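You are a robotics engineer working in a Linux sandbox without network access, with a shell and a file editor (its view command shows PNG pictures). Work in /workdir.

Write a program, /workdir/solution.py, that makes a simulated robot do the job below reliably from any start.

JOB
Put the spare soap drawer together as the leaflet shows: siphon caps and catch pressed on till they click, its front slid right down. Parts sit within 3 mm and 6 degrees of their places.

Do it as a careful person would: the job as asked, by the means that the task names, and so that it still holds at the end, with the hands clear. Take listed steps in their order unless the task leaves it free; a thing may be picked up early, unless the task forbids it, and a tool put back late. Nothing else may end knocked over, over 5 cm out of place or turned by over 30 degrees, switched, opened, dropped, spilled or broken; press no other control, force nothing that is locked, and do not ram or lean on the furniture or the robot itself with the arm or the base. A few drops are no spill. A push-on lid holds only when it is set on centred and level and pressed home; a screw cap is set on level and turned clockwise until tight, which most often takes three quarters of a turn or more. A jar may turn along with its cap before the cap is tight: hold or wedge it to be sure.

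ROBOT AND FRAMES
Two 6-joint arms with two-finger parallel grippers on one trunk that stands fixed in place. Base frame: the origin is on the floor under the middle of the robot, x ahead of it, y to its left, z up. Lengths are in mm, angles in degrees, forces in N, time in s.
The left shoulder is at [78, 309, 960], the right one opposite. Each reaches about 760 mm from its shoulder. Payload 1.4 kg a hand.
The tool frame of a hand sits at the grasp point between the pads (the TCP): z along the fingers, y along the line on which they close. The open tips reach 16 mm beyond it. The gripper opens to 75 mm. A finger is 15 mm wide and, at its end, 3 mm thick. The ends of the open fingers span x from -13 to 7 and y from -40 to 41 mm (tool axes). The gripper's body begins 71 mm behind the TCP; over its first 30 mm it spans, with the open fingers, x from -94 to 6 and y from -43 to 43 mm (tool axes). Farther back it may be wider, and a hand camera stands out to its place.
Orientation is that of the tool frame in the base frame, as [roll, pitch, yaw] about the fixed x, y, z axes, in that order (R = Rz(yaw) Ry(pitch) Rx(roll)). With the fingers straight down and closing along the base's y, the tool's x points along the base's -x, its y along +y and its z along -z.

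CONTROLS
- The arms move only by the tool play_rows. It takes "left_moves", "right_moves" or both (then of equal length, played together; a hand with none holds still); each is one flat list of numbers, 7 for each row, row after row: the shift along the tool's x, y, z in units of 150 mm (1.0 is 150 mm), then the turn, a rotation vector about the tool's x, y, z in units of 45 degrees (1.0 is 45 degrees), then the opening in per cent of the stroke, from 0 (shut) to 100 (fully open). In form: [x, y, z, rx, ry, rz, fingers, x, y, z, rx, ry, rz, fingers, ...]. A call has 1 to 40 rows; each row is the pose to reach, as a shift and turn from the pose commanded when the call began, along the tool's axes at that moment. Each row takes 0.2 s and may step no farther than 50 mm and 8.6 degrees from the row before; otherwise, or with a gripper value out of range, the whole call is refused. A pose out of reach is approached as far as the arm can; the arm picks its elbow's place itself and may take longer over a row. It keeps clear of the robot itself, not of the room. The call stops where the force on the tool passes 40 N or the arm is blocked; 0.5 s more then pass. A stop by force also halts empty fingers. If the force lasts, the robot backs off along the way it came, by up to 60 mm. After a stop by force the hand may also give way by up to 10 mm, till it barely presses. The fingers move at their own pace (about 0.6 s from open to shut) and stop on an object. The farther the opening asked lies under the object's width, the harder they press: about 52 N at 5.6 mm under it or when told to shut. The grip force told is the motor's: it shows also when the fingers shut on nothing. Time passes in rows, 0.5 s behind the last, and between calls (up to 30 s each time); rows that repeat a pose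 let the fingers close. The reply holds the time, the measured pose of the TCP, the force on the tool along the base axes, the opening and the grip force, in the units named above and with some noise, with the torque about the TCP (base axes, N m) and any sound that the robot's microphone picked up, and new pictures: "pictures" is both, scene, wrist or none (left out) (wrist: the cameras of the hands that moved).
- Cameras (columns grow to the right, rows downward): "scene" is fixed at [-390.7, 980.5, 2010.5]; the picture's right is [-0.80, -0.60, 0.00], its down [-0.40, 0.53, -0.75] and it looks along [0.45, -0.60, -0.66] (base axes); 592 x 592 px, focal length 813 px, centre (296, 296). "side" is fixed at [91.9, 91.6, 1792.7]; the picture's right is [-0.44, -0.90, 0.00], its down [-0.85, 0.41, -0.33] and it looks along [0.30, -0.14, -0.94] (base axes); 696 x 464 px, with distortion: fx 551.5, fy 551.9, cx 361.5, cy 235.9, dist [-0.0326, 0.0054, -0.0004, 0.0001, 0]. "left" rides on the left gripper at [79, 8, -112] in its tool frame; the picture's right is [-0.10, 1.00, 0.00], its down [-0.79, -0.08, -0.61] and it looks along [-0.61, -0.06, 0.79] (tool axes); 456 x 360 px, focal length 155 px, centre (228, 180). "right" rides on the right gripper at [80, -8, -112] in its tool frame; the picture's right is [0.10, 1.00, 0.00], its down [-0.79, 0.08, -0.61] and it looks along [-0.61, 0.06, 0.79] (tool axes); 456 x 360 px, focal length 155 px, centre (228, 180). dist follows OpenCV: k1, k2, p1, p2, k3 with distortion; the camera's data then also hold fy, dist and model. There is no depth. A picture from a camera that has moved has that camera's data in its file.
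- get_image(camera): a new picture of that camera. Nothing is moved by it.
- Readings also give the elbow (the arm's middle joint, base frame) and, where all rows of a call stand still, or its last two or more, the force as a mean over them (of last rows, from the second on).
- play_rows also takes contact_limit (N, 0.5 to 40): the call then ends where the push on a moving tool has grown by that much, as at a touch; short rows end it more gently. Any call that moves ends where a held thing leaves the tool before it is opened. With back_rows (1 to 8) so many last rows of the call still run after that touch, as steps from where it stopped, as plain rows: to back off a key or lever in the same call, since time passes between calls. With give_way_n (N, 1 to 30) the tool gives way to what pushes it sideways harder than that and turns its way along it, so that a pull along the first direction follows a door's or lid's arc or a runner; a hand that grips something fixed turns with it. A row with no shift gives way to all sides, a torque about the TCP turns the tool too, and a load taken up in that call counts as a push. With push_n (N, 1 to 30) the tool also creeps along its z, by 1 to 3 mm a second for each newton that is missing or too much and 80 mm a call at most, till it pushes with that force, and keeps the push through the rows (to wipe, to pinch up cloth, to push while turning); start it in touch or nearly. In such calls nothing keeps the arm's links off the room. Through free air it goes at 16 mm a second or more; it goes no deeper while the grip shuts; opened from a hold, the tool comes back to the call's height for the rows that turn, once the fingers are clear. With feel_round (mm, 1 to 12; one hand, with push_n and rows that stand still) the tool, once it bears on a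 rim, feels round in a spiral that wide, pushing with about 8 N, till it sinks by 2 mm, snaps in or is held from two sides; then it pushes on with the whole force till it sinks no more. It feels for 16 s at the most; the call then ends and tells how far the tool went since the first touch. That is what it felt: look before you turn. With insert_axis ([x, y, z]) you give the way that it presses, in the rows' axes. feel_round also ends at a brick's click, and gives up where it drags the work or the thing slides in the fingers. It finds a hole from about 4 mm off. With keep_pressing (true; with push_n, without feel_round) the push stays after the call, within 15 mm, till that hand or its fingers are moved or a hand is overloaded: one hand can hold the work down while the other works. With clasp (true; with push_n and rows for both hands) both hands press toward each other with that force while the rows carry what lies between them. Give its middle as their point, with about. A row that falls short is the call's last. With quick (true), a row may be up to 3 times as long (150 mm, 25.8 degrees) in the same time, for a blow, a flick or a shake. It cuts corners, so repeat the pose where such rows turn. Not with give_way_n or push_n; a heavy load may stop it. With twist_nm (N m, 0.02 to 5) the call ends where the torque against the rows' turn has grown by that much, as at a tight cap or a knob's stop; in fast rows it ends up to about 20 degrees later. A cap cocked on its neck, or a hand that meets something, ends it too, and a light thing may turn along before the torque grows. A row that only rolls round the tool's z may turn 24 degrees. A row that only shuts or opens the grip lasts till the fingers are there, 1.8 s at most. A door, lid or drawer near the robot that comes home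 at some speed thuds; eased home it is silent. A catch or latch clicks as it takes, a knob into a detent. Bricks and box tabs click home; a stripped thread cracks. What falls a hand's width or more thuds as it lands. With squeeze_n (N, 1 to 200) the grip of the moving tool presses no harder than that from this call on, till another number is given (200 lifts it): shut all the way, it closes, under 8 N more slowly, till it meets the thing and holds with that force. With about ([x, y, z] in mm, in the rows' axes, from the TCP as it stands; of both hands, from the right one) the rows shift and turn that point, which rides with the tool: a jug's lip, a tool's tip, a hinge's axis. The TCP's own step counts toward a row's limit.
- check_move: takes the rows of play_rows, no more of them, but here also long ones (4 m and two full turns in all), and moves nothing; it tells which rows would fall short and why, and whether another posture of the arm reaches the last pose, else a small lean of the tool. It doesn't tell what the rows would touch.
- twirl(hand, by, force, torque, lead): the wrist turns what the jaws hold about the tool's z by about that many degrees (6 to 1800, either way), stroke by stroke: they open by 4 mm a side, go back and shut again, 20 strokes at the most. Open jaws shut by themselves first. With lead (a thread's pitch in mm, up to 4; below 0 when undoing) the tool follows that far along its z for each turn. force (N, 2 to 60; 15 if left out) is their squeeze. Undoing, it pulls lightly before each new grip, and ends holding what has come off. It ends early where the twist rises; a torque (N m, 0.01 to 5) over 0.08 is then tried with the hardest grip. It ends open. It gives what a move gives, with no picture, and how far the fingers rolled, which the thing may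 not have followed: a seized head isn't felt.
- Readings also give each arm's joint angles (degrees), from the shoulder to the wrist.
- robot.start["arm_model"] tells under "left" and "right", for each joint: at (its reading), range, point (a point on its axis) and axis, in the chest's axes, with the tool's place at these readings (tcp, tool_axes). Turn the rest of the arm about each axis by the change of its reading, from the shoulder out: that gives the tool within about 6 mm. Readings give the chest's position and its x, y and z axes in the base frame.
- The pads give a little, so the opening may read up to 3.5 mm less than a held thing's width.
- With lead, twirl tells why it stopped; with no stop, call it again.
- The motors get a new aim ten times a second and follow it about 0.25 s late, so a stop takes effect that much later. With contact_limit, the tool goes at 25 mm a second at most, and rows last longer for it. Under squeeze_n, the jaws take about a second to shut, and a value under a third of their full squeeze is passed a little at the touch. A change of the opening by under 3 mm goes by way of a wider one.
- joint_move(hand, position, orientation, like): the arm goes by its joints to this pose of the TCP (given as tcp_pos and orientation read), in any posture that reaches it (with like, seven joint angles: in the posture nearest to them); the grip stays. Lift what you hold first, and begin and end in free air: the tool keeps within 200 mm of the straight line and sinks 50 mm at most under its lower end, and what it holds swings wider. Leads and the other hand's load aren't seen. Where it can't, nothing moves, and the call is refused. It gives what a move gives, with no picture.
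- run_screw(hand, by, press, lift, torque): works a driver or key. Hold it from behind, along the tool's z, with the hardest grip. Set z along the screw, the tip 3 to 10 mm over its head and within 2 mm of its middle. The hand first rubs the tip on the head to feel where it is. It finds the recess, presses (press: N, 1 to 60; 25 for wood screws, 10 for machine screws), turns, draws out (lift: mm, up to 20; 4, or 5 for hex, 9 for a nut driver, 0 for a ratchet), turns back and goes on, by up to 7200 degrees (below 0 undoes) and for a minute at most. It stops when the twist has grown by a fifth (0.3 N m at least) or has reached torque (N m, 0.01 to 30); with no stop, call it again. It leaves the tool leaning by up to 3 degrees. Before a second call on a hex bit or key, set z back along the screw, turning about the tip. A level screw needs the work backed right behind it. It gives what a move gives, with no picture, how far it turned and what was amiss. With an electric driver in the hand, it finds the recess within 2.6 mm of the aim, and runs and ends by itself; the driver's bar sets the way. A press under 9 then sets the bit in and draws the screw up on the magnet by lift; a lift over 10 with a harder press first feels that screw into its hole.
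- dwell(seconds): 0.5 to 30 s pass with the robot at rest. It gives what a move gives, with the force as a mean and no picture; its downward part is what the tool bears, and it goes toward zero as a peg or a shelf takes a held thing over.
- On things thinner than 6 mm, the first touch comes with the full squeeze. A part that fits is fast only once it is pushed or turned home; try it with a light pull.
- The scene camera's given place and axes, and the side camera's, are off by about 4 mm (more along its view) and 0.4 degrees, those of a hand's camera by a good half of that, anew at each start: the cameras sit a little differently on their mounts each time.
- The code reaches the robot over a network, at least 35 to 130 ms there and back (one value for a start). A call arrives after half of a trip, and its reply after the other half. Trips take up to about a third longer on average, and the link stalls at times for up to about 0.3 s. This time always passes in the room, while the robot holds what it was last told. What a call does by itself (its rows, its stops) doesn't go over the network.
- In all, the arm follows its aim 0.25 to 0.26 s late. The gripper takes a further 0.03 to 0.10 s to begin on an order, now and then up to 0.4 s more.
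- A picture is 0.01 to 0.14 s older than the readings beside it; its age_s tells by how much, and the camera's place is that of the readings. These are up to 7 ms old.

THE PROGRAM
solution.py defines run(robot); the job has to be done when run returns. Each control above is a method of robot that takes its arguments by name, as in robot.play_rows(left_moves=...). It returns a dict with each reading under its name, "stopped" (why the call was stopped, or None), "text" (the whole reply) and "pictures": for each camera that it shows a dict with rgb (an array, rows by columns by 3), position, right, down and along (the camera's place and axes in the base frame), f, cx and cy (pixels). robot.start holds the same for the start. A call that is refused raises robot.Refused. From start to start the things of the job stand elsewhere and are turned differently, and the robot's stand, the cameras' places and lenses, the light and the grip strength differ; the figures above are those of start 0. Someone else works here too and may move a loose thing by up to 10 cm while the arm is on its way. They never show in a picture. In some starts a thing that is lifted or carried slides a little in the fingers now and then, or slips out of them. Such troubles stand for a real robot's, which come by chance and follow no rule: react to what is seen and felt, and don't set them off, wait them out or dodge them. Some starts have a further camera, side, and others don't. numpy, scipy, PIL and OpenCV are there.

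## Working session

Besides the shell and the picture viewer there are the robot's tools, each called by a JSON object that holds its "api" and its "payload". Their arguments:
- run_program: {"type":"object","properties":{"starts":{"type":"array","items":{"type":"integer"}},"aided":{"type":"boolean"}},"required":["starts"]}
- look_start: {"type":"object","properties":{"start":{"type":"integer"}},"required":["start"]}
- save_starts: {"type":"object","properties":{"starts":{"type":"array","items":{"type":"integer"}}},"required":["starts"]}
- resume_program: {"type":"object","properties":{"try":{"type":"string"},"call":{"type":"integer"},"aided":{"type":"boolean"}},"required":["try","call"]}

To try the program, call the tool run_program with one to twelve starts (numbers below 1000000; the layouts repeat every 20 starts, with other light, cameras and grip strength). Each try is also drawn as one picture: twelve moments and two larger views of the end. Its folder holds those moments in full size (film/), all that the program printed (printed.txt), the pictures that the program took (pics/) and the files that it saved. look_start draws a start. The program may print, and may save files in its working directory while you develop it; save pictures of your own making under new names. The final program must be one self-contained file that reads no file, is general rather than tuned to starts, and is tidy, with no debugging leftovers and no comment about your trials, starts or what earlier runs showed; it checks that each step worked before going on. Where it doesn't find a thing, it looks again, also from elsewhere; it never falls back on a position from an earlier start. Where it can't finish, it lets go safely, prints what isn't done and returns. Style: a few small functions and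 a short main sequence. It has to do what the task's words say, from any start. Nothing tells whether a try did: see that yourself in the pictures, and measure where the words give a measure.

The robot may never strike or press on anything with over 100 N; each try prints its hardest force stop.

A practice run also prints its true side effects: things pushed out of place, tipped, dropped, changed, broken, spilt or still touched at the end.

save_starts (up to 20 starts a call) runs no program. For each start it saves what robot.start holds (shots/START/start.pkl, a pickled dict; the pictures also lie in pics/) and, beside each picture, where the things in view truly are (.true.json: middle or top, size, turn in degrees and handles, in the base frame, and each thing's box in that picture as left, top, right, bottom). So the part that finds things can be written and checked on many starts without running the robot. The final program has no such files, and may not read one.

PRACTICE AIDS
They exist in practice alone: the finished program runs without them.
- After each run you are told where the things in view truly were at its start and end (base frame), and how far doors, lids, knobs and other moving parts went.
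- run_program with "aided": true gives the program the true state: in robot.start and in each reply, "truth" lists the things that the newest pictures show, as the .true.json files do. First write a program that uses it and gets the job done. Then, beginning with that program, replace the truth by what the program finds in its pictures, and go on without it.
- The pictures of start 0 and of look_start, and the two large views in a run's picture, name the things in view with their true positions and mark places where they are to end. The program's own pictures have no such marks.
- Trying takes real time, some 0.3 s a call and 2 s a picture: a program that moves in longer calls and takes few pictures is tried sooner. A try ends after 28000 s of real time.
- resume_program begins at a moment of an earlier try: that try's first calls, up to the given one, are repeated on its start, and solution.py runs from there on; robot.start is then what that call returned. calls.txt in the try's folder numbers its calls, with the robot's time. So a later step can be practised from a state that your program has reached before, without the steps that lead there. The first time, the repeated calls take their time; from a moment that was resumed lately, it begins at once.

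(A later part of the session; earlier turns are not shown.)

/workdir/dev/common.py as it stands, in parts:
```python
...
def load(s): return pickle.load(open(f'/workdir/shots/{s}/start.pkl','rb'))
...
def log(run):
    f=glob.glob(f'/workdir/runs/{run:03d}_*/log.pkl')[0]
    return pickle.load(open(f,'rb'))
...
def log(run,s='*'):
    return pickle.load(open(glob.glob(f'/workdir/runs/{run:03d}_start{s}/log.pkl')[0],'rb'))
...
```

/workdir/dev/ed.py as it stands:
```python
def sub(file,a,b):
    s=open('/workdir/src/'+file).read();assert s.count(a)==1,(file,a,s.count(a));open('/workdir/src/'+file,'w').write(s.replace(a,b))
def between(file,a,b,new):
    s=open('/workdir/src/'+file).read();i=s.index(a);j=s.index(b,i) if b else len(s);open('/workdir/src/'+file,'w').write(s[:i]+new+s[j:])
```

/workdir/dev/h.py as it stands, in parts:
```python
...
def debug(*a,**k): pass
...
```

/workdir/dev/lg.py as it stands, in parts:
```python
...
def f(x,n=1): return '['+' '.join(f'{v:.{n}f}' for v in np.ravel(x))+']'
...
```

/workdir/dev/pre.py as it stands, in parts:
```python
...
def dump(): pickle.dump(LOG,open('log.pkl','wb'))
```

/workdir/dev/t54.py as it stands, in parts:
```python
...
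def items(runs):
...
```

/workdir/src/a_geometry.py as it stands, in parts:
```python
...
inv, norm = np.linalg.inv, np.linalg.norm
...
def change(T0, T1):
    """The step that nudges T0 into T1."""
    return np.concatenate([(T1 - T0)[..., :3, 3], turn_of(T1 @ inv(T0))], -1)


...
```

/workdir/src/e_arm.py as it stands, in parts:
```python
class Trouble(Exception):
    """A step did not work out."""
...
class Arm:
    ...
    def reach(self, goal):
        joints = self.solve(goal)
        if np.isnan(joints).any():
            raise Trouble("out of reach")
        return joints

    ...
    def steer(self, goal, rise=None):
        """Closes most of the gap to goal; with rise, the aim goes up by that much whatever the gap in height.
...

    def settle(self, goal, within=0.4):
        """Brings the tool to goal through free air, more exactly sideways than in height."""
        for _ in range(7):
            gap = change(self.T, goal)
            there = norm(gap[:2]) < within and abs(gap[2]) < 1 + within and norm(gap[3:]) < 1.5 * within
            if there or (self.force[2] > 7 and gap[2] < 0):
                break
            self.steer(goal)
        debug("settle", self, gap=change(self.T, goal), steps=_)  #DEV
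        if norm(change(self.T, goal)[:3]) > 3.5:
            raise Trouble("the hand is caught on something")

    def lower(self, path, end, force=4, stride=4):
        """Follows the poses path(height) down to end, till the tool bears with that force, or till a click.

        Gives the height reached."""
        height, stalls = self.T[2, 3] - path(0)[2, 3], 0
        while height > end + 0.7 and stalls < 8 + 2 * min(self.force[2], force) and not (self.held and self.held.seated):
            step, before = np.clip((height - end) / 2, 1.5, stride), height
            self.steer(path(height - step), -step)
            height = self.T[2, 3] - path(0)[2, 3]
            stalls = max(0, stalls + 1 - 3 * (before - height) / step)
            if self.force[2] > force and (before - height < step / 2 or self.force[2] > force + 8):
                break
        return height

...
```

```bash
cd /workdir/dev; cat > t63.py <<'E'
from h import *
from lg import f
run,s,a,b=map(int,sys.argv[1:5]);L=log(run,s);p=None
for i in range(a,b):
    e=L[i]
    if e['kind']!='play': print(i,e['kind'],f(e['gap']) if 'gap' in e else '');continue
    if p is not None:
        da=e['joints']+e['lag']-p['joints']-p['lag'];dq=e['joints']-p['joints']
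        print(i,f"{e['t']-p['t']:.1f}",' | '.join(f"{a:5.2f} {b:5.2f} ({l:5.2f})" for a,b,l in list(zip(da,dq,e['lag']))[:5]),f(e['T'][:3,3]),f(e['force'],0))
    p=e
E
python t63.py 17 1000 118 142;python t63.py 17 1000 190 215; python t63.py 17 1033 62 88; grep -n "" ../runs/017_start1000/calls.txt | sed -n 100,104p | cut -c1-400
```

```text
119 1.4  0.08 -0.03 ( 0.23) |  0.29  0.05 ( 0.66) |  0.54  1.36 (-0.06) | -0.39 -1.09 ( 0.14) |  0.08 -0.08 ( 0.27) [531.0 -289.2 821.3] [1 -0 1]
120 settle [0.1 0.8 -0.4 -0.1 0.3 -0.1]
121 1.4  0.11  0.07 ( 0.27) |  0.72 -0.08 ( 1.46) |  0.13  0.82 (-0.75) | -0.62 -0.83 ( 0.35) |  0.14  0.12 ( 0.28) [530.1 -288.9 818.5] [0 -0 2]
122 1.5  0.05  0.11 ( 0.21) |  0.94  1.62 ( 0.78) | -0.28 -0.52 (-0.51) | -0.38  0.22 (-0.25) |  0.05  0.19 ( 0.15) [527.8 -288.6 808.3] [-3 0 0]
123 1.4 -0.02 -0.01 ( 0.20) |  0.43  0.52 ( 0.70) |  0.67  0.09 ( 0.07) | -1.74 -1.81 (-0.17) | -0.08  0.01 ( 0.06) [533.5 -288.6 804.1] [0 0 0]
124 1.5 -0.01  0.03 ( 0.16) |  0.16  0.32 ( 0.55) |  0.67  0.69 ( 0.04) | -0.63 -0.62 (-0.18) | -0.09 -0.03 ( 0.00) [531.2 -288.0 798.8] [-4 -0 1]
125 1.6 -0.03  0.01 ( 0.12) |  0.05 -0.03 ( 0.63) |  0.27  0.07 ( 0.24) | -0.39 -0.34 (-0.23) | -0.07 -0.05 (-0.02) [532.3 -288.0 798.7] [0 -1 0]
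126 1.5 -0.04  0.03 ( 0.05) |  0.08  0.03 ( 0.68) |  0.22  0.71 (-0.25) | -0.16 -0.54 ( 0.15) | -0.03 -0.01 (-0.05) [530.3 -287.7 795.6] [-0 0 2]
127 look 
128 refit 
129 settle [0.1 -0.2 -0.4 0.1 0.1 0.0]
130 1.6 -0.03 -0.03 ( 0.05) |  0.25  0.07 ( 0.85) |  0.07  0.29 (-0.47) | -0.28 -0.16 ( 0.03) | -0.05 -0.02 (-0.08) [529.1 -287.9 793.8] [-1 0 1]
131 1.4 -0.01 -0.05 ( 0.08) |  0.25  0.27 ( 0.83) | -0.10 -0.15 (-0.42) | -0.26 -0.13 (-0.10) | -0.04 -0.01 (-0.10) [529.7 -288.3 792.3] [-2 0 0]
132 1.5  0.02  0.05 ( 0.06) |  0.16  0.37 ( 0.61) |  0.08 -0.09 (-0.25) | -0.34 -0.18 (-0.26) | -0.03  0.00 (-0.14) [529.8 -287.9 789.9] [-3 0 1]
133 1.4 -0.01 -0.02 ( 0.08) | -1.48 -0.08 (-0.79) |  0.09 -0.28 ( 0.12) | -0.10 -0.15 (-0.21) | -0.03 -0.04 (-0.12) [532.4 -287.9 791.7] [2 0 0]
134 1.5  0.01  0.06 ( 0.03) | -0.11 -0.05 (-0.85) |  0.29  0.31 ( 0.10) |  0.00 -0.16 (-0.05) | -0.00 -0.02 (-0.10) [531.4 -287.4 790.8] [3 -0 -0]
135 1.4 -0.03 -0.10 ( 0.09) | -0.08 -0.12 (-0.80) |  0.07  0.10 ( 0.07) |  0.12  0.02 ( 0.05) |  0.01  0.00 (-0.09) [531.1 -288.2 791.3] [2 0 -1]
136 1.5  0.03  0.06 ( 0.06) |  0.01 -0.06 (-0.74) |  0.00  0.14 (-0.07) |  0.10 -0.18 ( 0.33) |  0.01 -0.00 (-0.08) [531.1 -287.7 791.2] [4 0 -2]
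137 1.4 -0.01  0.03 ( 0.02) |  0.05 -0.16 (-0.52) | -0.10  0.44 (-0.61) |  0.23 -0.07 ( 0.63) |  0.01  0.09 (-0.16) [529.3 -287.7 790.6] [1 -1 -1]
138 1.7 -0.03  0.02 (-0.04) |  1.04  0.13 ( 0.39) | -0.41 -0.29 (-0.73) |  0.28  0.56 ( 0.34) | -0.05  0.08 (-0.29) [528.2 -287.8 790.8] [-5 0 0]
139 1.5 -0.05 -0.05 (-0.04) |  0.08  0.11 ( 0.35) | -0.21 -1.22 ( 0.29) | -0.12  0.50 (-0.27) | -0.11 -0.17 (-0.23) [533.1 -287.6 795.0] [-6 -0 0]
140 settle [-2.7 -0.3 -3.8 -0.0 0.3 -0.0]
141 trouble 
190 look 
191 grip 
192 refit 
194 1.4  0.04  0.14 ( 0.05) |  0.29  0.22 ( 0.64) |  0.37  0.46 (-0.23) | -0.58 -0.77 ( 0.07) |  0.06  0.12 ( 0.22) [520.0 -99.3 854.5] [1 -0 1]
195 1.5 -0.06 -0.13 ( 0.12) |  0.23  0.03 ( 0.85) |  0.48  0.64 (-0.39) | -0.57 -0.68 ( 0.18) | -0.02 -0.03 ( 0.23) [520.2 -100.1 851.5] [0 -0 1]
196 1.4  0.04  0.12 ( 0.04) |  0.30  0.28 ( 0.86) |  0.36  0.49 (-0.52) | -0.51 -0.56 ( 0.22) |  0.00  0.08 ( 0.15) [519.4 -99.6 847.0] [0 0 1]
197 1.4 -0.05 -0.04 ( 0.04) |  0.23  0.24 ( 0.85) |  0.49  0.70 (-0.73) | -0.72 -0.74 ( 0.25) | -0.05 -0.01 ( 0.12) [518.8 -100.1 842.0] [0 -0 0]
198 1.5 -0.01 -0.01 ( 0.04) |  0.14 -0.02 ( 1.02) |  0.25  0.24 (-0.71) | -0.54 -0.41 ( 0.12) | -0.04  0.02 ( 0.05) [519.5 -100.0 841.1] [-1 -0 0]
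199 1.4 -0.01  0.05 (-0.02) |  0.17  0.18 ( 1.00) |  0.11 -0.04 (-0.56) | -0.28 -0.14 (-0.02) | -0.06  0.01 (-0.02) [519.7 -99.4 839.8] [0 -0 1]
200 1.5 -0.04 -0.04 (-0.03) |  0.07  0.08 ( 0.99) |  0.22  0.20 (-0.54) | -0.29 -0.28 (-0.03) | -0.07 -0.01 (-0.08) [519.8 -99.8 838.3] [-1 -0 0]
201 1.4 -0.02  0.07 (-0.11) |  0.07 -0.01 ( 1.07) |  0.22  0.13 (-0.45) | -0.29 -0.12 (-0.20) | -0.06  0.02 (-0.16) [519.5 -99.3 837.8] [-1 -0 1]
202 settle [0.3 -0.5 -0.4 0.1 0.0 0.0]
203 look 
204 grip 
205 refit 
206 2.2 -0.11 -0.10 (-0.13) |  0.07  0.28 ( 0.86) |  0.21  0.38 (-0.62) | -0.19 -0.46 ( 0.07) | -0.17 -0.05 (-0.28) [519.7 -99.5 834.6] [-2 -2 0]
207 1.5 -0.04 -0.22 ( 0.05) | -1.68 -0.21 (-0.61) | -0.05 -0.14 (-0.53) |  0.13 -0.01 ( 0.21) | -0.13 -0.53 ( 0.12) [521.1 -99.6 837.0] [4 1 -2]
208 1.4  0.11  0.08 ( 0.08) |  0.02  0.07 (-0.66) |  0.05 -0.15 (-0.33) |  0.14  0.18 ( 0.16) |  0.24  0.08 ( 0.28) [520.7 -99.3 837.1] [2 1 -1]
209 1.4  0.05  0.07 ( 0.07) | -0.03 -0.40 (-0.29) |  0.15  0.99 (-1.18) |  0.01 -0.56 ( 0.74) |  0.18  0.14 ( 0.32) [519.2 -99.9 836.0] [2 0 -1]
210 1.5  0.01  0.11 (-0.03) |  0.89  0.04 ( 0.56) | -0.54 -0.39 (-1.33) |  0.40  0.49 ( 0.66) |  0.08  0.31 ( 0.09) [519.0 -99.9 837.3] [-1 0 -1]
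211 1.4 -0.07 -0.10 ( 0.00) |  0.22 -0.04 ( 0.83) | -0.27 -0.57 (-1.04) |  0.06  0.30 ( 0.42) | -0.13 -0.06 ( 0.02) [520.7 -100.0 840.2] [-3 -1 -0]
212 1.5  0.01  0.01 (-0.00) |  0.25  0.16 ( 0.92) |  0.12 -0.25 (-0.67) | -0.14 -0.01 ( 0.29) | -0.09  0.02 (-0.09) [521.5 -99.6 839.9] [-1 -0 0]
213 settle [-1.7 -0.3 -3.5 -0.0 0.5 0.0]
214 trouble 
62 refit 
64 1.4 -0.19 -0.06 (-0.18) |  0.06 -0.02 ( 0.35) |  0.81  1.30 ( 0.25) | -1.18 -1.57 (-0.44) | -0.18  0.04 (-0.20) [465.2 -14.1 854.7] [1 1 0]
65 1.5 -0.15 -0.08 (-0.24) |  0.25  0.14 ( 0.46) |  0.47  0.11 ( 0.60) | -0.82 -0.67 (-0.59) | -0.21 -0.08 (-0.33) [467.2 -13.4 853.1] [-0 0 0]
66 1.4 -0.09 -0.05 (-0.28) |  0.20  0.09 ( 0.57) |  0.55  0.84 ( 0.31) | -0.56 -0.93 (-0.21) | -0.15 -0.01 (-0.47) [467.2 -14.0 848.7] [0 -0 0]
67 1.5 -0.05 -0.18 (-0.15) |  0.29  0.16 ( 0.69) |  0.39  0.51 ( 0.20) | -0.49 -0.41 (-0.29) | -0.14 -0.43 (-0.19) [466.6 -15.1 845.2] [0 0 1]
68 1.4  0.07 -0.02 (-0.06) |  0.28  0.29 ( 0.68) |  0.31  0.33 ( 0.17) | -0.58 -0.52 (-0.35) |  0.16 -0.02 (-0.01) [466.6 -15.3 841.4] [-0 0 1]
69 1.5  0.09  0.02 ( 0.01) |  0.12  0.06 ( 0.74) |  0.17  0.11 ( 0.24) | -0.35 -0.37 (-0.34) |  0.17  0.03 ( 0.13) [467.2 -14.7 840.4] [1 0 0]
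70 1.4  0.07  0.15 (-0.07) |  0.10  0.32 ( 0.52) |  0.16 -0.09 ( 0.49) | -0.18 -0.09 (-0.42) |  0.15  0.30 (-0.02) [467.1 -14.2 838.3] [-0 0 -0]
71 settle [-0.4 -0.3 -0.3 0.1 0.0 -0.2]
72 look 
73 grip 
74 refit 
75 2.2 -0.05 -0.17 ( 0.05) |  0.08  0.18 ( 0.42) |  0.06  0.84 (-0.29) |  0.04 -0.33 (-0.05) | -0.13 -0.12 (-0.03) [465.0 -16.9 833.3] [-5 -4 0]
76 1.5  0.07  0.10 ( 0.02) | -0.05 -0.02 ( 0.40) | -0.53 -0.32 (-0.50) |  0.27 -0.05 ( 0.28) | -0.05  0.04 (-0.12) [466.2 -15.2 834.9] [-2 -0 -1]
77 1.4 -0.01  0.09 (-0.07) | -0.03 -0.02 ( 0.39) | -0.31 -0.51 (-0.30) |  0.31  0.43 ( 0.16) | -0.08  0.03 (-0.23) [466.4 -14.1 837.3] [-0 0 -1]
78 1.4 -0.07 -0.03 (-0.11) | -0.02  0.02 ( 0.35) |  0.05  0.00 (-0.25) |  0.01 -0.03 ( 0.20) | -0.10 -0.01 (-0.32) [466.6 -14.3 837.1] [-2 -2 -0]
79 1.4 -0.04 -0.06 (-0.09) | -0.03  0.05 ( 0.26) |  0.05 -0.34 ( 0.13) |  0.03  0.46 (-0.23) | -0.09 -0.26 (-0.15) [466.2 -14.2 838.1] [-2 -1 -1]
80 1.5  0.00 -0.03 (-0.05) | -0.07 -0.05 ( 0.24) |  0.29  0.30 ( 0.12) | -0.29 -0.64 ( 0.12) |  0.09  0.14 (-0.20) [467.6 -14.0 837.2] [4 2 0]
81 1.5  0.02  0.16 (-0.18) | -0.04  0.07 ( 0.12) |  0.08  0.97 (-0.77) |  0.16 -0.14 ( 0.42) | -0.01 -0.01 (-0.19) [463.1 -15.5 832.4] [-4 -2 -1]
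82 settle [3.2 0.9 4.8 0.3 -0.5 -0.1]
83 trouble 
84 1.1  0.18 -0.05 ( 0.05) | -0.12  0.04 (-0.04) |  0.77  0.04 (-0.04) | -0.42  0.02 (-0.02) |  0.19  0.00 (-0.00) [463.0 -16.0 831.9] [-0 0 -1]
85 1.6 -0.05 -0.18 ( 0.18) | -1.93 -1.20 (-0.77) | -9.87 -9.10 (-0.81) | 11.90 11.49 ( 0.38) |  0.00 -0.08 ( 0.08) [461.3 -18.8 881.1] [1 1 -2]
86 3.8 -29.84 -29.66 ( 0.00) | -23.38 -24.16 ( 0.00) | 39.14 38.34 ( 0.00) |  1.64  2.02 ( 0.00) | -10.07 -10.00 ( 0.00) [447.7 -268.9 888.4] [2 0 -0]
87 1.8  0.00 -0.01 ( 0.01) |  0.00 -0.17 ( 0.17) |  0.00  0.16 (-0.16) |  0.00 -0.13 ( 0.13) |  0.00  0.04 (-0.04) [447.6 -269.1 888.7] [2 0 1]
100:100 225.9 s play_rows
101:101 227.4 s play_rows
102:102 227.5 s get_image
103:103 229.0 s play_rows
104:104 230.4 s play_rows
```

```bash
cd /workdir/dev; cat > t64.py <<'E'
from h import *
from lg import f
R=np.load('R.npy')
dq,lag,pl,da,q,F=R[:,4:10],R[:,10:16],R[:,16:22],R[:,22:28],R[:,28:34],R[:,34:37]
free=(F[:,2]<3)&(abs(pl).max(1)<1.7)&(R[:,37]>815)
size=abs(da[:,[0,2,3]]).max(1)
for lo,hi in((0,1e-6),(1e-6,.05),(.05,.1),(.1,.2),(.2,.4),(.4,.8),(.8,1.6),(1.6,3)):
    m=free&(size>=lo)&(size<hi)&(abs(da[:,1])<.5)
    if m.sum()>5: print(lo,hi,m.sum(),'res j2',f(np.percentile((dq-da)[m,2],[1,5,25,50,75,95,99]),2),'j3',f(np.percentile((dq-da)[m,3],[1,5,25,50,75,95,99]),2),'j0',f(np.percentile((dq-da)[m,0],[1,5,50,95,99]),2))
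m=free&(size<.4)&(abs(da[:,1])<.5)
for run,s in sorted({(r[0],r[1]) for r in R}):
    print(int(run),int(s),end=' ')
    for side in (0,1):
        k=m&(R[:,0]==run)&(R[:,1]==s)&(R[:,2]==side)
        print(k.sum(),f((dq-da)[k].std(0),2) if k.sum()>5 else '',end='  ')
    print()
E
python t64.py
```

```text
0 1e-06 282 res j2 [-0.08 -0.07 -0.01 0.01 0.04 0.14 0.21] j3 [-0.12 -0.05 -0.02 0.00 0.03 0.10 0.16] j0 [-0.22 -0.15 -0.01 0.05 0.08]
1e-06 0.05 38 res j2 [-0.57 -0.33 -0.01 0.03 0.07 0.25 0.74] j3 [-0.67 -0.40 -0.13 0.01 0.07 0.43 0.60] j0 [-0.14 -0.07 0.01 0.08 0.09]
0.05 0.1 174 res j2 [-0.76 -0.37 -0.07 -0.01 0.09 0.43 0.85] j3 [-0.67 -0.36 -0.09 0.00 0.09 0.32 0.58] j0 [-0.12 -0.08 0.01 0.11 0.16]
0.1 0.2 495 res j2 [-0.77 -0.42 -0.11 0.03 0.14 0.43 0.85] j3 [-0.69 -0.37 -0.13 -0.01 0.12 0.40 0.68] j0 [-0.13 -0.09 0.00 0.10 0.13]
0.2 0.4 843 res j2 [-0.82 -0.51 -0.17 0.04 0.20 0.46 0.75] j3 [-0.64 -0.43 -0.17 -0.00 0.16 0.45 0.78] j0 [-0.15 -0.10 0.00 0.10 0.16]
0.4 0.8 1773 res j2 [-0.80 -0.49 -0.23 -0.06 0.16 0.51 0.88] j3 [-0.83 -0.51 -0.15 0.04 0.24 0.51 0.69] j0 [-0.15 -0.10 0.01 0.11 0.17]
0.8 1.6 645 res j2 [-1.15 -0.78 -0.34 -0.06 0.17 0.62 1.10] j3 [-0.91 -0.56 -0.20 0.02 0.28 0.62 0.95] j0 [-0.16 -0.11 0.01 0.12 0.19]
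1.6 3 73 res j2 [-1.92 -0.94 -0.41 -0.10 0.17 0.64 1.38] j3 [-1.04 -0.56 -0.20 0.04 0.32 0.81 1.17] j0 [-0.26 -0.11 0.03 0.18 0.30]
15 1001 61 [0.07 0.18 0.29 0.20 0.11 0.06]  23 [0.04 0.15 0.28 0.26 0.08 0.09]  
15 1002 20 [0.04 0.16 0.18 0.21 0.06 0.07]  1   
15 1004 20 [0.07 0.13 0.22 0.18 0.22 0.14]  3   
15 1005 37 [0.05 0.18 0.18 0.23 0.09 0.10]  43 [0.05 0.15 0.25 0.22 0.12 0.14]  
15 1006 31 [0.05 0.13 0.25 0.21 0.09 0.10]  46 [0.06 0.19 0.32 0.24 0.08 0.13]  
15 1007 11 [0.07 0.14 0.26 0.24 0.07 0.06]  11 [0.03 0.14 0.12 0.13 0.13 0.05]  
15 1009 21 [0.05 0.19 0.21 0.13 0.10 0.06]  20 [0.05 0.15 0.18 0.18 0.07 0.11]  
15 1011 26 [0.07 0.11 0.13 0.11 0.12 0.10]  36 [0.06 0.13 0.17 0.13 0.10 0.09]  
15 1012 34 [0.07 0.17 0.26 0.20 0.10 0.14]  25 [0.04 0.20 0.34 0.23 0.07 0.07]  
15 1013 25 [0.07 0.15 0.25 0.21 0.12 0.12]  40 [0.06 0.24 0.50 0.34 0.11 0.12]  
15 1014 26 [0.05 0.16 0.24 0.30 0.11 0.06]  32 [0.08 0.14 0.45 0.29 0.10 0.08]  
15 1015 18 [0.08 0.13 0.18 0.17 0.07 0.08]  31 [0.07 0.13 0.20 0.25 0.08 0.11]  
16 1002 52 [0.06 0.19 0.29 0.26 0.11 0.11]  22 [0.06 0.17 0.30 0.27 0.09 0.07]  
16 1004 45 [0.06 0.15 0.13 0.13 0.10 0.10]  21 [0.07 0.10 0.15 0.15 0.10 0.09]  
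16 1007 21 [0.05 0.13 0.22 0.18 0.09 0.08]  53 [0.08 0.11 0.23 0.20 0.09 0.10]  
16 1009 44 [0.05 0.11 0.32 0.29 0.08 0.08]  45 [0.05 0.14 0.24 0.20 0.12 0.09]  
17 1000 23 [0.04 0.12 0.29 0.22 0.11 0.09]  1   
17 1003 30 [0.08 0.20 0.17 0.23 0.10 0.16]  29 [0.08 0.04 0.20 0.20 0.11 0.08]  
17 1008 70 [0.06 0.18 0.23 0.23 0.08 0.11]  21 [0.06 0.12 0.22 0.22 0.15 0.08]  
17 1010 83 [0.06 0.12 0.17 0.20 0.12 0.13]  1   
17 1011 41 [0.04 0.15 0.22 0.21 0.07 0.08]  34 [0.07 0.10 0.18 0.14 0.11 0.10]  
17 1016 31 [0.08 0.11 0.39 0.25 0.12 0.12]  45 [0.07 0.15 0.21 0.20 0.11 0.11]  
17 1017 24 [0.06 0.14 0.27 0.21 0.06 0.07]  42 [0.07 0.23 0.36 0.28 0.08 0.12]  
17 1018 67 [0.07 0.14 0.22 0.25 0.08 0.12]  15 [0.07 0.22 0.47 0.41 0.14 0.14]  
17 1019 47 [0.05 0.16 0.32 0.25 0.11 0.11]  42 [0.05 0.20 0.30 0.29 0.09 0.09]  
17 1021 50 [0.06 0.12 0.18 0.19 0.08 0.09]  95 [0.05 0.22 0.44 0.36 0.08 0.10]  
17 1025 32 [0.05 0.15 0.30 0.27 0.09 0.12]  51 [0.06 0.17 0.34 0.26 0.07 0.09]  
17 1033 13 [0.07 0.12 0.36 0.21 0.09 0.07]  1   
```

```bash
cd /workdir; cp solution.py dev/solution_017.py; cp -r src src_017; cat > solution.py <<'E'
import numpy as np,pickle
from scipy.spatial.transform import Rotation
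np.set_printoptions(suppress=True,precision=2,linewidth=200)
def run(robot):
    rng=np.random.default_rng(0);OUT={}
    def play(rows,**k):
        rows=np.array(rows,float);r=np.c_[rows[:,:3]/150,np.zeros((len(rows),3)),np.full(len(rows),30)]
        x=robot.play_rows(right_moves=r.ravel().tolist(),**k)
        return np.r_[x['right_tcp_pos'],x['right_orientation'],x['right_contact_force'],x['t']],x
    p,x=play(np.linspace(0,1,16)[1:,None]*[-230,280,50]);print(x['text'])
    def series(name,fn,n=24,**k):
        P=[];s=1
        for i in range(n):
            P.append(play(fn(s),**k)[0]);s=-s
        P=np.array(P);OUT[name]=P
        print(name,'mean',P[:,:3].mean(0),'std',P[:,:3].std(0),'diff',np.diff(P[:,:3],axis=0).std(0),'F',P[:,6:9].std(0),'dt',np.diff(P[:,9]).mean().round(2))
    u=np.array([.05,.05,.05])
    lin=lambda n:np.linspace(0,1,n+1)[1:,None]
    series('zero',lambda s:np.zeros((4,3)))
    series('4rows',lambda s:lin(4)*u*s)
    series('1row',lambda s:lin(1)*u*s)
    series('1row+5',lambda s:np.ones((6,1))*u*s)
    series('10rows',lambda s:lin(10)*u*s)
    series('4rows+6',lambda s:np.r_[lin(4),np.ones((6,1))]*u*s)
    series('contact',lambda s:lin(4)*u*s,contact_limit=30)
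    series('4rows .5',lambda s:lin(4)*u*s*10)
    series('1row .5',lambda s:lin(1)*u*s*10)
    series('dither',lambda s:np.array([[6*.75**k*(-1)**k]*3 for k in range(10)]+[[0,0,0]]))
    series('above',lambda s:np.array([[0,0,-z] for z in (4,8,8,6,4,2,1,0)]))
    series('zero2',lambda s:np.zeros((4,3)))
    pickle.dump(OUT,open('exp.pkl','wb'))
E
```

```text
(no output)
```

{"api": "run_program", "payload": {"starts": [1033], "aided": true}}

```text
start 1033: the program ran to its end; ended at 504 s after 289 calls; force stops 0; side effects: none; picture: runs/018_start1033/film.png
truly, at the start (base frame, mm): softener cover middle [522.0, 287.0, 740.0], turned 122.0 degrees; liquid flap middle [485.0, 120.0, 767.0], turned -90.0 degrees; lint comb middle [485.0, 195.0, 767.0], turned -90.0 degrees; drawer front middle [435.0, -364.0, 769.0], turned -90.0 degrees; blue siphon cap middle [505.0, -280.0, 764.0], turned -90.0 degrees; green siphon cap middle [440.0, -280.0, 764.0], turned -90.0 degrees; release catch middle [389.0, -288.0, 739.0], turned 29.0 degrees; spare soap drawer middle [435.0, -71.0, 762.0], turned -90.0 degrees; dark work board middle [435.0, -80.0, 734.0], turned -90.0 degrees
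truly, at the end (base frame, mm): softener cover middle [522.0, 287.0, 740.0], turned 122.0 degrees; liquid flap middle [485.0, 120.0, 767.0], turned -90.0 degrees; lint comb middle [485.0, 195.0, 767.0], turned -90.0 degrees; drawer front middle [435.0, -364.0, 769.0], turned -90.0 degrees; blue siphon cap middle [505.0, -280.0, 764.0], turned -90.0 degrees; green siphon cap middle [440.0, -280.0, 764.0], turned -90.0 degrees; release catch middle [389.0, -288.0, 739.0], turned 29.0 degrees; spare soap drawer middle [435.0, -71.0, 762.0], turned -90.0 degrees; dark work board middle [435.0, -80.0, 734.0], turned -90.0 degrees; drawer leaflet middle [697.0, -100.0, 853.0], turned -84.0 degrees
t: 3.6
left_tcp_pos: [310.9, 118.2, 960.7]
left_orientation: [-179.6, 0.0, 179.7]
left_contact_force: [0.2, 0.0, 1.2]
left_wrist_torque: [-0.01, 0.03, 0.02]
left_gripper_width: 75.0
left_grasp_force: 0.0
left_joint angles: [31.5, 16.2, 0.0, 90.4, 73.2, 89.6, 31.2]
left_elbow: [140.4, 247.1, 1211.4]
right_tcp_pos: [482.1, -196.7, 906.4]
right_orientation: [180.0, 0.3, -179.9]
right_contact_force: [-5.3, -0.9, -2.3]
right_wrist_torque: [0.05, 0.01, 0.04]
right_gripper_width: 22.0
right_grasp_force: 0.1
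right_joint angles: [12.5, 50.9, 0.0, 48.2, 80.6, 90.0, 12.4]
right_elbow: [275.4, -251.2, 1126.8]
right joints allow a turn about the tool's z of: [100.0, -130.0]
chest position: [0.1, -0.0, 959.9]
chest axes: [[1.0, 0.0, 0.0], [0.0, 1.0, 0.0], [0.0, 0.0, 1.0]]
zero mean [ 482.55 -196.32  906.48] std [0.28 0.21 0.04] diff [0.07 0.05 0.02] F [0.78 0.51 0.45] dt 1.42
4rows mean [ 480.85 -196.84  904.11] std [1.15 0.29 1.41] diff [0.3  0.12 0.42] F [1.35 0.5  0.56] dt 1.42
1row mean [ 479.87 -197.02  902.97] std [0.06 0.11 0.06] diff [0.05 0.15 0.03] F [0.65 0.45 0.62] dt 0.82
1row+5 mean [ 479.84 -196.93  903.58] std [0.31 0.11 0.2 ] diff [0.26 0.08 0.1 ] F [1.29 0.57 0.75] dt 1.82
10rows mean [ 479.85 -197.12  903.77] std [0.26 0.16 0.09] diff [0.2  0.06 0.07] F [1.14 0.47 0.56] dt 2.63
4rows+6 mean [ 479.99 -197.18  904.32] std [0.39 0.26 0.65] diff [0.23 0.25 0.53] F [1.53 0.54 0.54] dt 2.62
contact mean [ 480.63 -196.96  904.83] std [0.34 0.18 0.54] diff [0.17 0.16 0.34] F [1.38 0.54 0.62] dt 1.42
4rows .5 mean [ 479.36 -197.36  902.04] std [0.31 0.27 0.97] diff [0.31 0.42 0.64] F [1.48 0.75 0.65] dt 1.42
1row .5 mean [ 479.99 -197.25  903.74] std [0.52 0.41 0.68] diff [0.39 0.64 0.49] F [2.14 0.61 0.69] dt 0.82
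dither mean [ 480.16 -197.26  904.  ] std [0.58 0.34 1.4 ] diff [0.88 0.56 1.94] F [2.43 0.78 0.85] dt 2.82
above mean [ 480.23 -197.19  903.7 ] std [0.59 0.29 1.41] diff [0.74 0.31 1.86] F [1.64 0.57 0.59] dt 2.22
zero2 mean [ 480.63 -197.41  903.96] std [0.22 0.12 0.14] diff [0.05 0.04 0.04] F [0.77 0.42 0.61] dt 1.42
```

```bash
cd /workdir; python -c "
import pickle,numpy as np
np.set_printoptions(suppress=True,precision=1,linewidth=220)
O=pickle.load(open('runs/018_start1033/exp.pkl','rb'))
for k,P in O.items():
    print(k);print('  x',P[:,0]-480);print('  z',P[:,2]-904);print('  Fx',P[:,6].round(0))
"
```

```text
zero
  x [2.1 2.2 2.2 2.2 2.3 2.3 2.3 2.4 2.4 2.4 2.5 2.5 2.5 2.6 2.6 2.6 2.6 2.9 2.9 2.9 2.9 2.9 3.  3. ]
  z [2.5 2.5 2.5 2.5 2.5 2.5 2.5 2.5 2.5 2.5 2.5 2.5 2.5 2.5 2.5 2.5 2.5 2.5 2.4 2.4 2.4 2.4 2.4 2.4]
  Fx [-5. -4. -4. -4. -4. -3. -4. -4. -4. -3. -4. -3. -4. -4. -3. -3. -3. -2. -4. -3. -2. -3. -2. -3.]
4rows
  x [ 3.2  3.2  2.2  2.1  2.1  2.   1.5  1.4  1.3  1.3  1.1  1.1  0.   0.  -0.3 -0.3 -0.2 -0.2 -0.2 -0.2 -0.2 -0.2 -0.2 -0.2]
  z [ 2.5  2.4  2.   1.9  1.8  1.8  0.9  0.9  0.8  0.8  0.7  0.7 -1.2 -1.2 -1.3 -1.3 -1.3 -1.2 -1.2 -1.2 -1.2 -1.2 -1.2 -1.1]
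  Fx [-1. -2.  2.  1.  3.  2.  2.  2.  1.  2. -0.  0.  2.  3.  1. -0.  0. -0.  1.  0. -1. -0. -1. -1.]
1row
  x [-0.2 -0.2 -0.2 -0.2 -0.2 -0.2 -0.2 -0.1 -0.1 -0.1 -0.1 -0.1 -0.1 -0.1 -0.1 -0.1 -0.1 -0.1 -0.1 -0.2 -0.2 -0.2  0.   0. ]
  z [-1.1 -1.1 -1.1 -1.1 -1.1 -1.1 -1.1 -1.1 -1.1 -1.  -1.  -1.  -1.  -1.  -1.  -1.  -1.  -1.  -1.  -1.  -1.  -1.  -0.9 -0.9]
  Fx [ 0.  0. -0.  0.  0.  0.  0.  0.  0. -0. -1. -0. -1. -0. -0.  1.  0.  0. -0.  0. -0. -3. -0.  0.]
1row+5
  x [ 0.  -0.1 -0.1 -0.7 -0.7 -0.6 -0.6 -0.5 -0.4 -0.4 -0.3 -0.2  0.2  0.2  0.2  0.1  0.1 -0.6  0.1  0.1  0.1  0.1  0.1  0.1]
  z [-0.9 -0.9 -0.8 -0.6 -0.6 -0.5 -0.5 -0.4 -0.4 -0.3 -0.3 -0.2 -0.3 -0.3 -0.4 -0.4 -0.4 -0.1 -0.3 -0.3 -0.3 -0.3 -0.3 -0.3]
  Fx [ 0. -1. -1. -2. -1. -2. -2. -2. -2. -3. -2. -2.  1.  1.  1.  1.  1. -2. -1. -0.  0. -0. -1. -1.]
10rows
  x [ 0.1 -0.3 -0.2  0.2  0.1  0.1  0.1  0.1  0.   0.   0.   0.   0.   0.  -0.1 -0.1 -0.1 -0.1 -0.8 -0.5 -0.5 -0.5 -0.5 -0.5]
  z [-0.3 -0.2 -0.1 -0.1 -0.1 -0.1 -0.2 -0.2 -0.2 -0.2 -0.2 -0.2 -0.2 -0.2 -0.2 -0.3 -0.3 -0.3 -0.5 -0.4 -0.3 -0.3 -0.3 -0.2]
  Fx [-0. -3. -2.  1.  1.  1. -0.  2.  0.  0.  0. -0.  1.  1.  1.  1.  1.  0. -3. -1. -0.  0.  0. -0.]
4rows+6
  x [-0.4 -0.4 -0.4 -0.4 -0.4 -0.5 -0.4 -0.3 -0.3 -0.2 -0.2 -0.1  0.7  0.7  0.6  0.6  0.5  0.   0.2  0.2  0.4  0.  -0.1  0. ]
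  z [-0.2 -0.2 -0.2 -0.1 -0.1 -0.2 -0.1 -0.1 -0.3 -0.3 -0.2 -0.2  2.   2.   0.9  0.9  0.8  0.6  0.7  0.7  0.3  0.3  0.3  0.4]
  Fx [-0.  1.  0.  1. -0. -3. -3. -2. -2. -2. -2. -2. -2. -2.  2.  2.  2. -1.  0.  1.  2. -2. -0.  0.]
contact
  x [0.  0.  0.  0.2 0.6 0.6 0.6 0.5 0.5 0.5 0.5 0.8 1.2 1.1 1.  1.  1.  0.9 0.8 0.8 0.8 0.7 0.7 0.3]
  z [0.4 0.4 0.4 0.5 0.5 0.4 0.4 0.4 0.3 0.3 0.3 1.7 1.8 1.7 1.7 1.7 1.7 0.9 0.8 0.8 0.7 0.7 0.7 0.8]
  Fx [-1. -0. -1. -1.  0.  1.  0.  1.  1.  1.  1. -4.  0. -0. -1. -1.  0.  2.  1.  1.  2.  1.  2. -1.]
4rows .5
  x [ 0.3 -0.7 -0.9 -1.  -0.9 -1.  -1.  -1.  -0.6 -0.7 -0.7 -0.7 -0.6 -0.5 -0.1 -0.5  0.  -0.6 -0.7 -0.8 -0.6 -0.6 -0.7 -0.7]
  z [-0.1 -0.9 -0.7 -0.6 -3.2 -3.3 -3.2 -3.2 -3.1 -3.1 -3.  -3.  -3.  -1.6 -1.4 -1.4 -1.7 -1.7 -1.5 -1.5 -1.5 -1.5 -1.4 -1.4]
  Fx [ 1.  1. -1. -2.  2.  0. -1. -0. -1. -0. -0. -1. -0. -2.  2. -3.  3. -2. -1. -2. -0. -1.  0. -2.]
1row .5
  x [-0.6  0.   0.7  0.7  0.7  0.3  0.6  0.6  0.2  0.1  1.   0.5 -0.4 -0.6 -0.5 -0.6 -0.6 -0.7 -0.2 -0.2 -0.2 -0.4 -0.4 -0.2]
  z [-1.4 -0.7  0.6  0.5  0.5  0.4  0.6  0.4  0.2  0.2  0.3 -0.2 -1.  -1.1 -1.3 -1.4 -1.4 -0.3 -0.2 -0.2 -0.2 -0.3 -0.6  0.4]
  Fx [-2. -2.  2.  2.  1. -2.  1.  3. -1. -2.  5.  3.  3.  0.  2.  1.  2. -4.  1.  0.  1. -3. -0.  0.]
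dither
  x [ 0.7 -0.9  0.1  0.1 -0.2 -0.1 -0.3 -0.7  1.2  0.9  0.   0.6 -0.2 -0.3  0.3  0.4 -0.2  1.1 -0.3 -0.7  1.   0.5  0.8  0.1]
  z [ 1.  -2.   0.  -0.7 -0.6 -1.5 -0.7 -1.   2.6  2.6 -1.2  0.1 -1.2  0.8 -0.2  2.2  0.9  0.3 -0.4 -2.3  1.6  1.   0.8 -2.2]
  Fx [ 6. -2. -3.  2. -2.  4. -1. -0.  0.  1.  2.  2.  4.  0.  3. -4. -2.  2. -2. -3.  1. -2.  1.  2.]
above
  x [ 0.1 -0.9  0.  -0.5  0.  -0.5  0.2  0.4  0.7  0.4  0.5  1.3  0.1  0.   0.9 -0.6 -0.6  0.4 -0.3  0.8  1.   0.1  0.9  1.1]
  z [-1.1 -3.3 -1.  -0.6 -1.4 -3.  -0.1 -0.1  1.4 -0.2  0.3  1.8  0.7 -0.4  2.9 -2.1 -2.1  0.2  0.   0.   0.6 -0.9  1.   0.2]
  Fx [ 5.  3.  2.  1.  4.  5.  2.  2.  2.  2.  1.  1.  3. -0.  1.  3.  2.  6. -1.  2.  2.  3.  4.  3.]
zero2
  x [1.  1.  0.9 0.9 0.9 0.8 0.8 0.8 0.7 0.7 0.7 0.6 0.6 0.6 0.6 0.6 0.4 0.4 0.4 0.4 0.4 0.3 0.3 0.3]
  z [ 0.2  0.2  0.2  0.1  0.1  0.1  0.1  0.   0.   0.   0.  -0.1 -0.1 -0.1 -0.1 -0.1 -0.1 -0.2 -0.2 -0.2 -0.2 -0.2 -0.2 -0.2]
  Fx [ 1.  2.  2.  2.  2.  2.  1.  1.  1.  2.  2.  1.  1.  1.  1.  2. -1.  1.  1.  2.  1.  2.  1.  0.]
```

```bash
cd /workdir/dev; python - <<'E'
from h import *
from lg import f
for d in sorted(glob.glob('/workdir/runs/01[567]_*')):
    run,s=int(d.split('/')[-1][:3]),d.split('start')[-1]
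    L=log(run,s)
    for i,e in enumerate(L):
        if e['kind']=='play' and (e['stopped'] or 'reach' in e['text'] or 'short' in e['text']): print(run,s,i,e['side'],f(e['T'][:3,3]),f(e['joints'],0),e['stopped'],'|',e['text'][:260])
print(L[0]['start']['arm_model']['right']['range'])
E
```

```text
15 1002 204 right [259.1 71.3 771.7] [68 45 90 35 102 -11] stopped in row 4 (right hand): the force on the tool passed its limit at 40 N (the readings are from after the stop); the commanded pose is now the measured one | right joints allow a turn about the tool's z of: [20.0, -30.0] stops so far: 1, the hardest at 40 N stopped in row 4 (right hand): the force on the tool passed its limit at 40 N (the readings are from after the stop); the commanded pose is now the measured one
15 1004 140 right [372.2 -21.6 796.9] [42 48 78 51 90 -2] stopped in row 2 (right hand): the force on the tool passed its limit at 40 N (the readings are from after the stop); the commanded pose is now the measured one | right joints allow a turn about the tool's z of: [120.0, -120.0] heard: snap stops so far: 1, the hardest at 40 N stopped in row 2 (right hand): the force on the tool passed its limit at 40 N (the readings are from after the stop); the commanded pose is now th
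15 1004 144 right [380.6 -240.1 898.0] [17 12 109 62 88 -117] None | right hand out of reach, approached as far as the arm can: row 14 (row 14: joint 6 at its end (1 is at the shoulder); short by 12.0 mm and 7.0 degrees) right joints allow a turn about the tool's z of: [240.0, 0.0] stops so far: 1, the hardest at 40 N
15 1007 200 left [451.5 420.9 778.0] [-17 52 78 52 80 -29] stopped in row 4 (left hand): the arm was blocked (hand on something outside); the commanded pose is now the measured one | left joints allow a turn about the tool's z of: [90.0, -150.0] stops so far: 1 stopped in row 4 (left hand): the arm was blocked (hand on something outside); the commanded pose is now the measured one
15 1007 237 left [455.8 421.4 776.1] [-18 58 69 60 77 -25] stopped in row 4 (left hand): the arm was blocked (hand on something outside); the commanded pose is now the measured one | left joints allow a turn about the tool's z of: [90.0, -150.0] stops so far: 2 stopped in row 4 (left hand): the arm was blocked (hand on something outside); the commanded pose is now the measured one
15 1012 217 left [359.1 295.0 860.0] [-6 10 120 45 67 -69] stopped in row 4 (left hand): the held thing left the tool; the commanded pose is now the measured one | left joints allow a turn about the tool's z of: [40.0, -200.0] stopped in row 4 (left hand): the held thing left the tool; the commanded pose is now the measured one
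15 1012 548 right [349.6 -69.1 819.3] [35 37 91 52 89 32] stopped in row 4 (right hand): the force on the tool passed its limit at 41 N (the readings are from after the stop); the commanded pose is now the measured one | right joints allow a turn about the tool's z of: [80.0, -150.0] stops so far: 1, the hardest at 41 N stopped in row 4 (right hand): the force on the tool passed its limit at 41 N (the readings are from after the stop); the commanded pose is now the measured on
17 1000 217 right [536.0 -278.9 883.5] [4 51 53 81 81 -117] None | right hand out of reach, approached as far as the arm can: row 16 (row 16: joint 6 at its end (1 is at the shoulder); short by 6.0 mm and 5.0 degrees) right joints allow a turn about the tool's z of: [30.0, 0.0]
17 1000 219 right [542.2 -278.6 920.0] [4 50 45 87 81 -117] None | right hand out of reach, approached as far as the arm can: row 7 (row 7: joint 4, 6 at its end (1 is at the shoulder); short by 6.0 mm and 0.0 degrees) right joints allow a turn about the tool's z of: [0.0, 0.0]
17 1033 86 right [447.7 -268.9 888.4] [5 27 91 65 81 -117] None | right hand out of reach, approached as far as the arm can: row 16 (row 16: joint 6 at its end (1 is at the shoulder); short by 8.0 mm and 4.0 degrees) right joints allow a turn about the tool's z of: [240.0, 0.0]
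[[-148.0, 173.0], [-88.0, 118.0], [0.0, 0.0], [2.0, 175.0], [-88.0, 88.0], [2.0, 178.0], [-118.0, 118.0]]
```

```bash
cd /workdir/dev; python - <<'E'
from ed import *
between('e_arm.py','    def settle(','    def lower(','''    def settle(self, goal, within=0.4):
        """Brings the tool to goal through free air, more exactly sideways than in height.

        Every move ends a little at random, so the demands are eased from step to step."""
        for step in range(12):
            gap, slack = change(self.T, goal), within + 0.02 * step ** 2
            there = norm(gap[:2]) < slack and abs(gap[2]) < 1 + slack and norm(gap[3:]) < 1.5 * slack
            if there or (self.force[2] > 7 and gap[2] < 0):
                break
            self.steer(goal)
        debug("settle", self, gap=change(self.T, goal), steps=step)  #DEV
        if norm(change(self.T, goal)[:3]) > 4:
            raise Trouble("the hand is caught on something")

''')
sub('e_arm.py','''        if np.isnan(joints).any():
''','''        if not ((joints > self.chain.range[:, 0]) & (joints < self.chain.range[:, 1])).all():
''')
E
python lg.py 17 1010 1 200 500; python vw.py 17 3 150 4 1010:204,219,247,266,295,315,339,377,436,447,474,484
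```

```text
== start 1010 t 1142 cpu 266

#200 cover r20: L204[0.7 0.0][-0.7 -3.9 -4.2] r205:0.88 U213[0.4 0.4 0.9] L221[1.0 1.0][0.0 0.0 0.0] r222:0.81 w28.7 L245[0.8 0.8][4.6 2.4 2.8] g246[0.8 -3.7 -0.6][-1.1 -0.1 -1.4][0.69 0.62] r247:0.69 U263[0.8 0.4 0.1] L264[0.8 0.7][1.1 -0.3 0.2] g265[1.2 -4.8 -0.8][-2.7 1.0 -5.4][0.66 0.59] r266:0.66 U274[0.3 -0.4 0.6] s287:29.8 L293[0.8 0.7][0.1 -0.4 -0.7] g294[1.0 -4.6 -0.8][-2.7 1.2 -5.4][0.67 0.58] r295:0.67 s309:29.4 L313[0.8 0.6][-0.7 -0.4 -0.4] g314[0.3 -3.8 -0.3][-2.0 0.7 -4.1][0.52 0.50] r315:0.52 s330:29.8 L337[0.8 0.7][0.3 -0.4 0.3] g338[1.3 -4.8 -0.8][-2.5 0.9 -4.5][0.63 0.52] r339:0.63 s370:8.7 L375[0.8 0.7][-1.2 0.1 0.2] g376[1.3 -4.9 -0.7][-2.7 1.3 -5.3][0.65 0.58] r377:0.65 U385[-2.9 -0.2 -2.0] TROUBLE386 the hand is caught on something L391[0.8 0.0][-2.4 -2.8 -3.3] g392[-0.2 -1.6 -1.1][-1.3 0.4 -1.5][0.77 0.76] r393:0.77 L424[0.9 0.8][1.0 -0.9 3.3] L426[0.9 0.7][2.9 0.1 -0.7] L428[0.9 0.6][0.2 -0.4 -0.2] F429cover:0.60t4
#432 cover r4: L435[0.9 0.9][-0.4 0.5 -0.6] r436:0.56 L446[1.0 1.0][0.0 0.0 0.0] r447:0.53 w0.0 TROUBLE455 the fingers missed it L462[0.9 0.8][-0.7 -0.8 2.2] L464[0.9 0.7][1.6 0.9 -0.3] L466[0.9 0.6][-0.1 -0.1 -0.6] F467cover:0.72t5
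#470 cover r5: L473[0.9 0.9][-0.5 1.8 -2.1] r474:0.62 L483[1.0 1.0][0.0 0.0 0.0] r484:0.35 w0.1 TROUBLE497 the fingers missed itTraceback (most recent call last):
  File "/workdir/dev/vw.py", line 24, in <module>
    for i in ii.split(','): ims.append(crop(L,int(i.rstrip('r')),k,size,i.endswith('r')))
                                       ~~~~^^^^^^^^^^^^^^^^^^^^^^^^^^^^^^^^^^^^^^^^^^^^^
  File "/workdir/dev/vw.py", line 15, in crop
    v=mkview(L,i);e=L[i];b=v.named.get(e.get('part') or v.a['held'])
  File "/workdir/dev/vw.py", line 7, in mkview
    a=L[j];sc=[];v=View(dict(rgb=e['rgb'],f=e['f'],cx=e['centre'][0],cy=e['centre'][1]),e['cam'],sc);v.named={}
                                 ~^^^^^^^
KeyError: 'rgb'
```

View /workdir/runs/017_start1010/film.png

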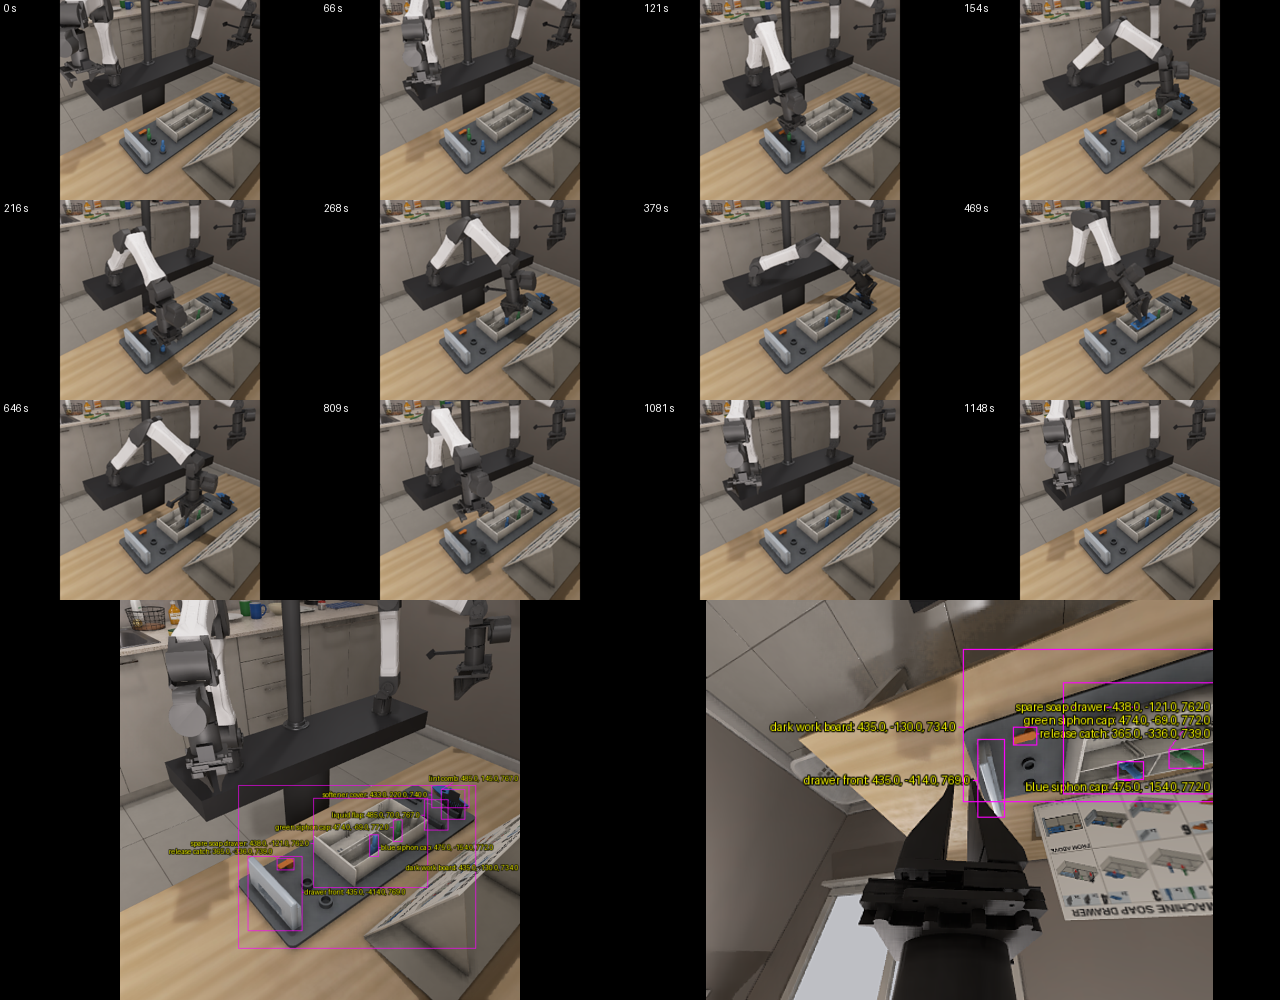

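```bash
cd /workdir/dev; python - <<'E'
from h import *
from lg import f
L=log(17,1010)
for i,e in enumerate(L):
    if e['kind']=='find' and e['part']=='cover': print(i,e['share'],None if e['pT'] is None else f(e['pT'][:3,3]))
E
python vw.py 17 3 150 4 1010:205,222,247,266,295,315,339,377,436,447,474,484
```

```text
12 0 None
23 0.9389978213507625 [430.4 212.8 726.1]
429 0.6047794117647058 [474.4 -186.2 778.3]
467 0.7223198594024605 [475.2 -189.2 779.0]
510 0.6907378335949764 [469.6 -182.0 776.6]
560 0.6648250460405156 [476.7 -182.7 777.0]
603 0.6745362563237775 [477.1 -179.5 776.3]
651 0.6854130052724078 [475.9 -191.0 777.2]
690 0.6738794435857806 [474.6 -186.4 780.0]
734 0.7448630136986302 [474.4 -187.2 778.8]
```

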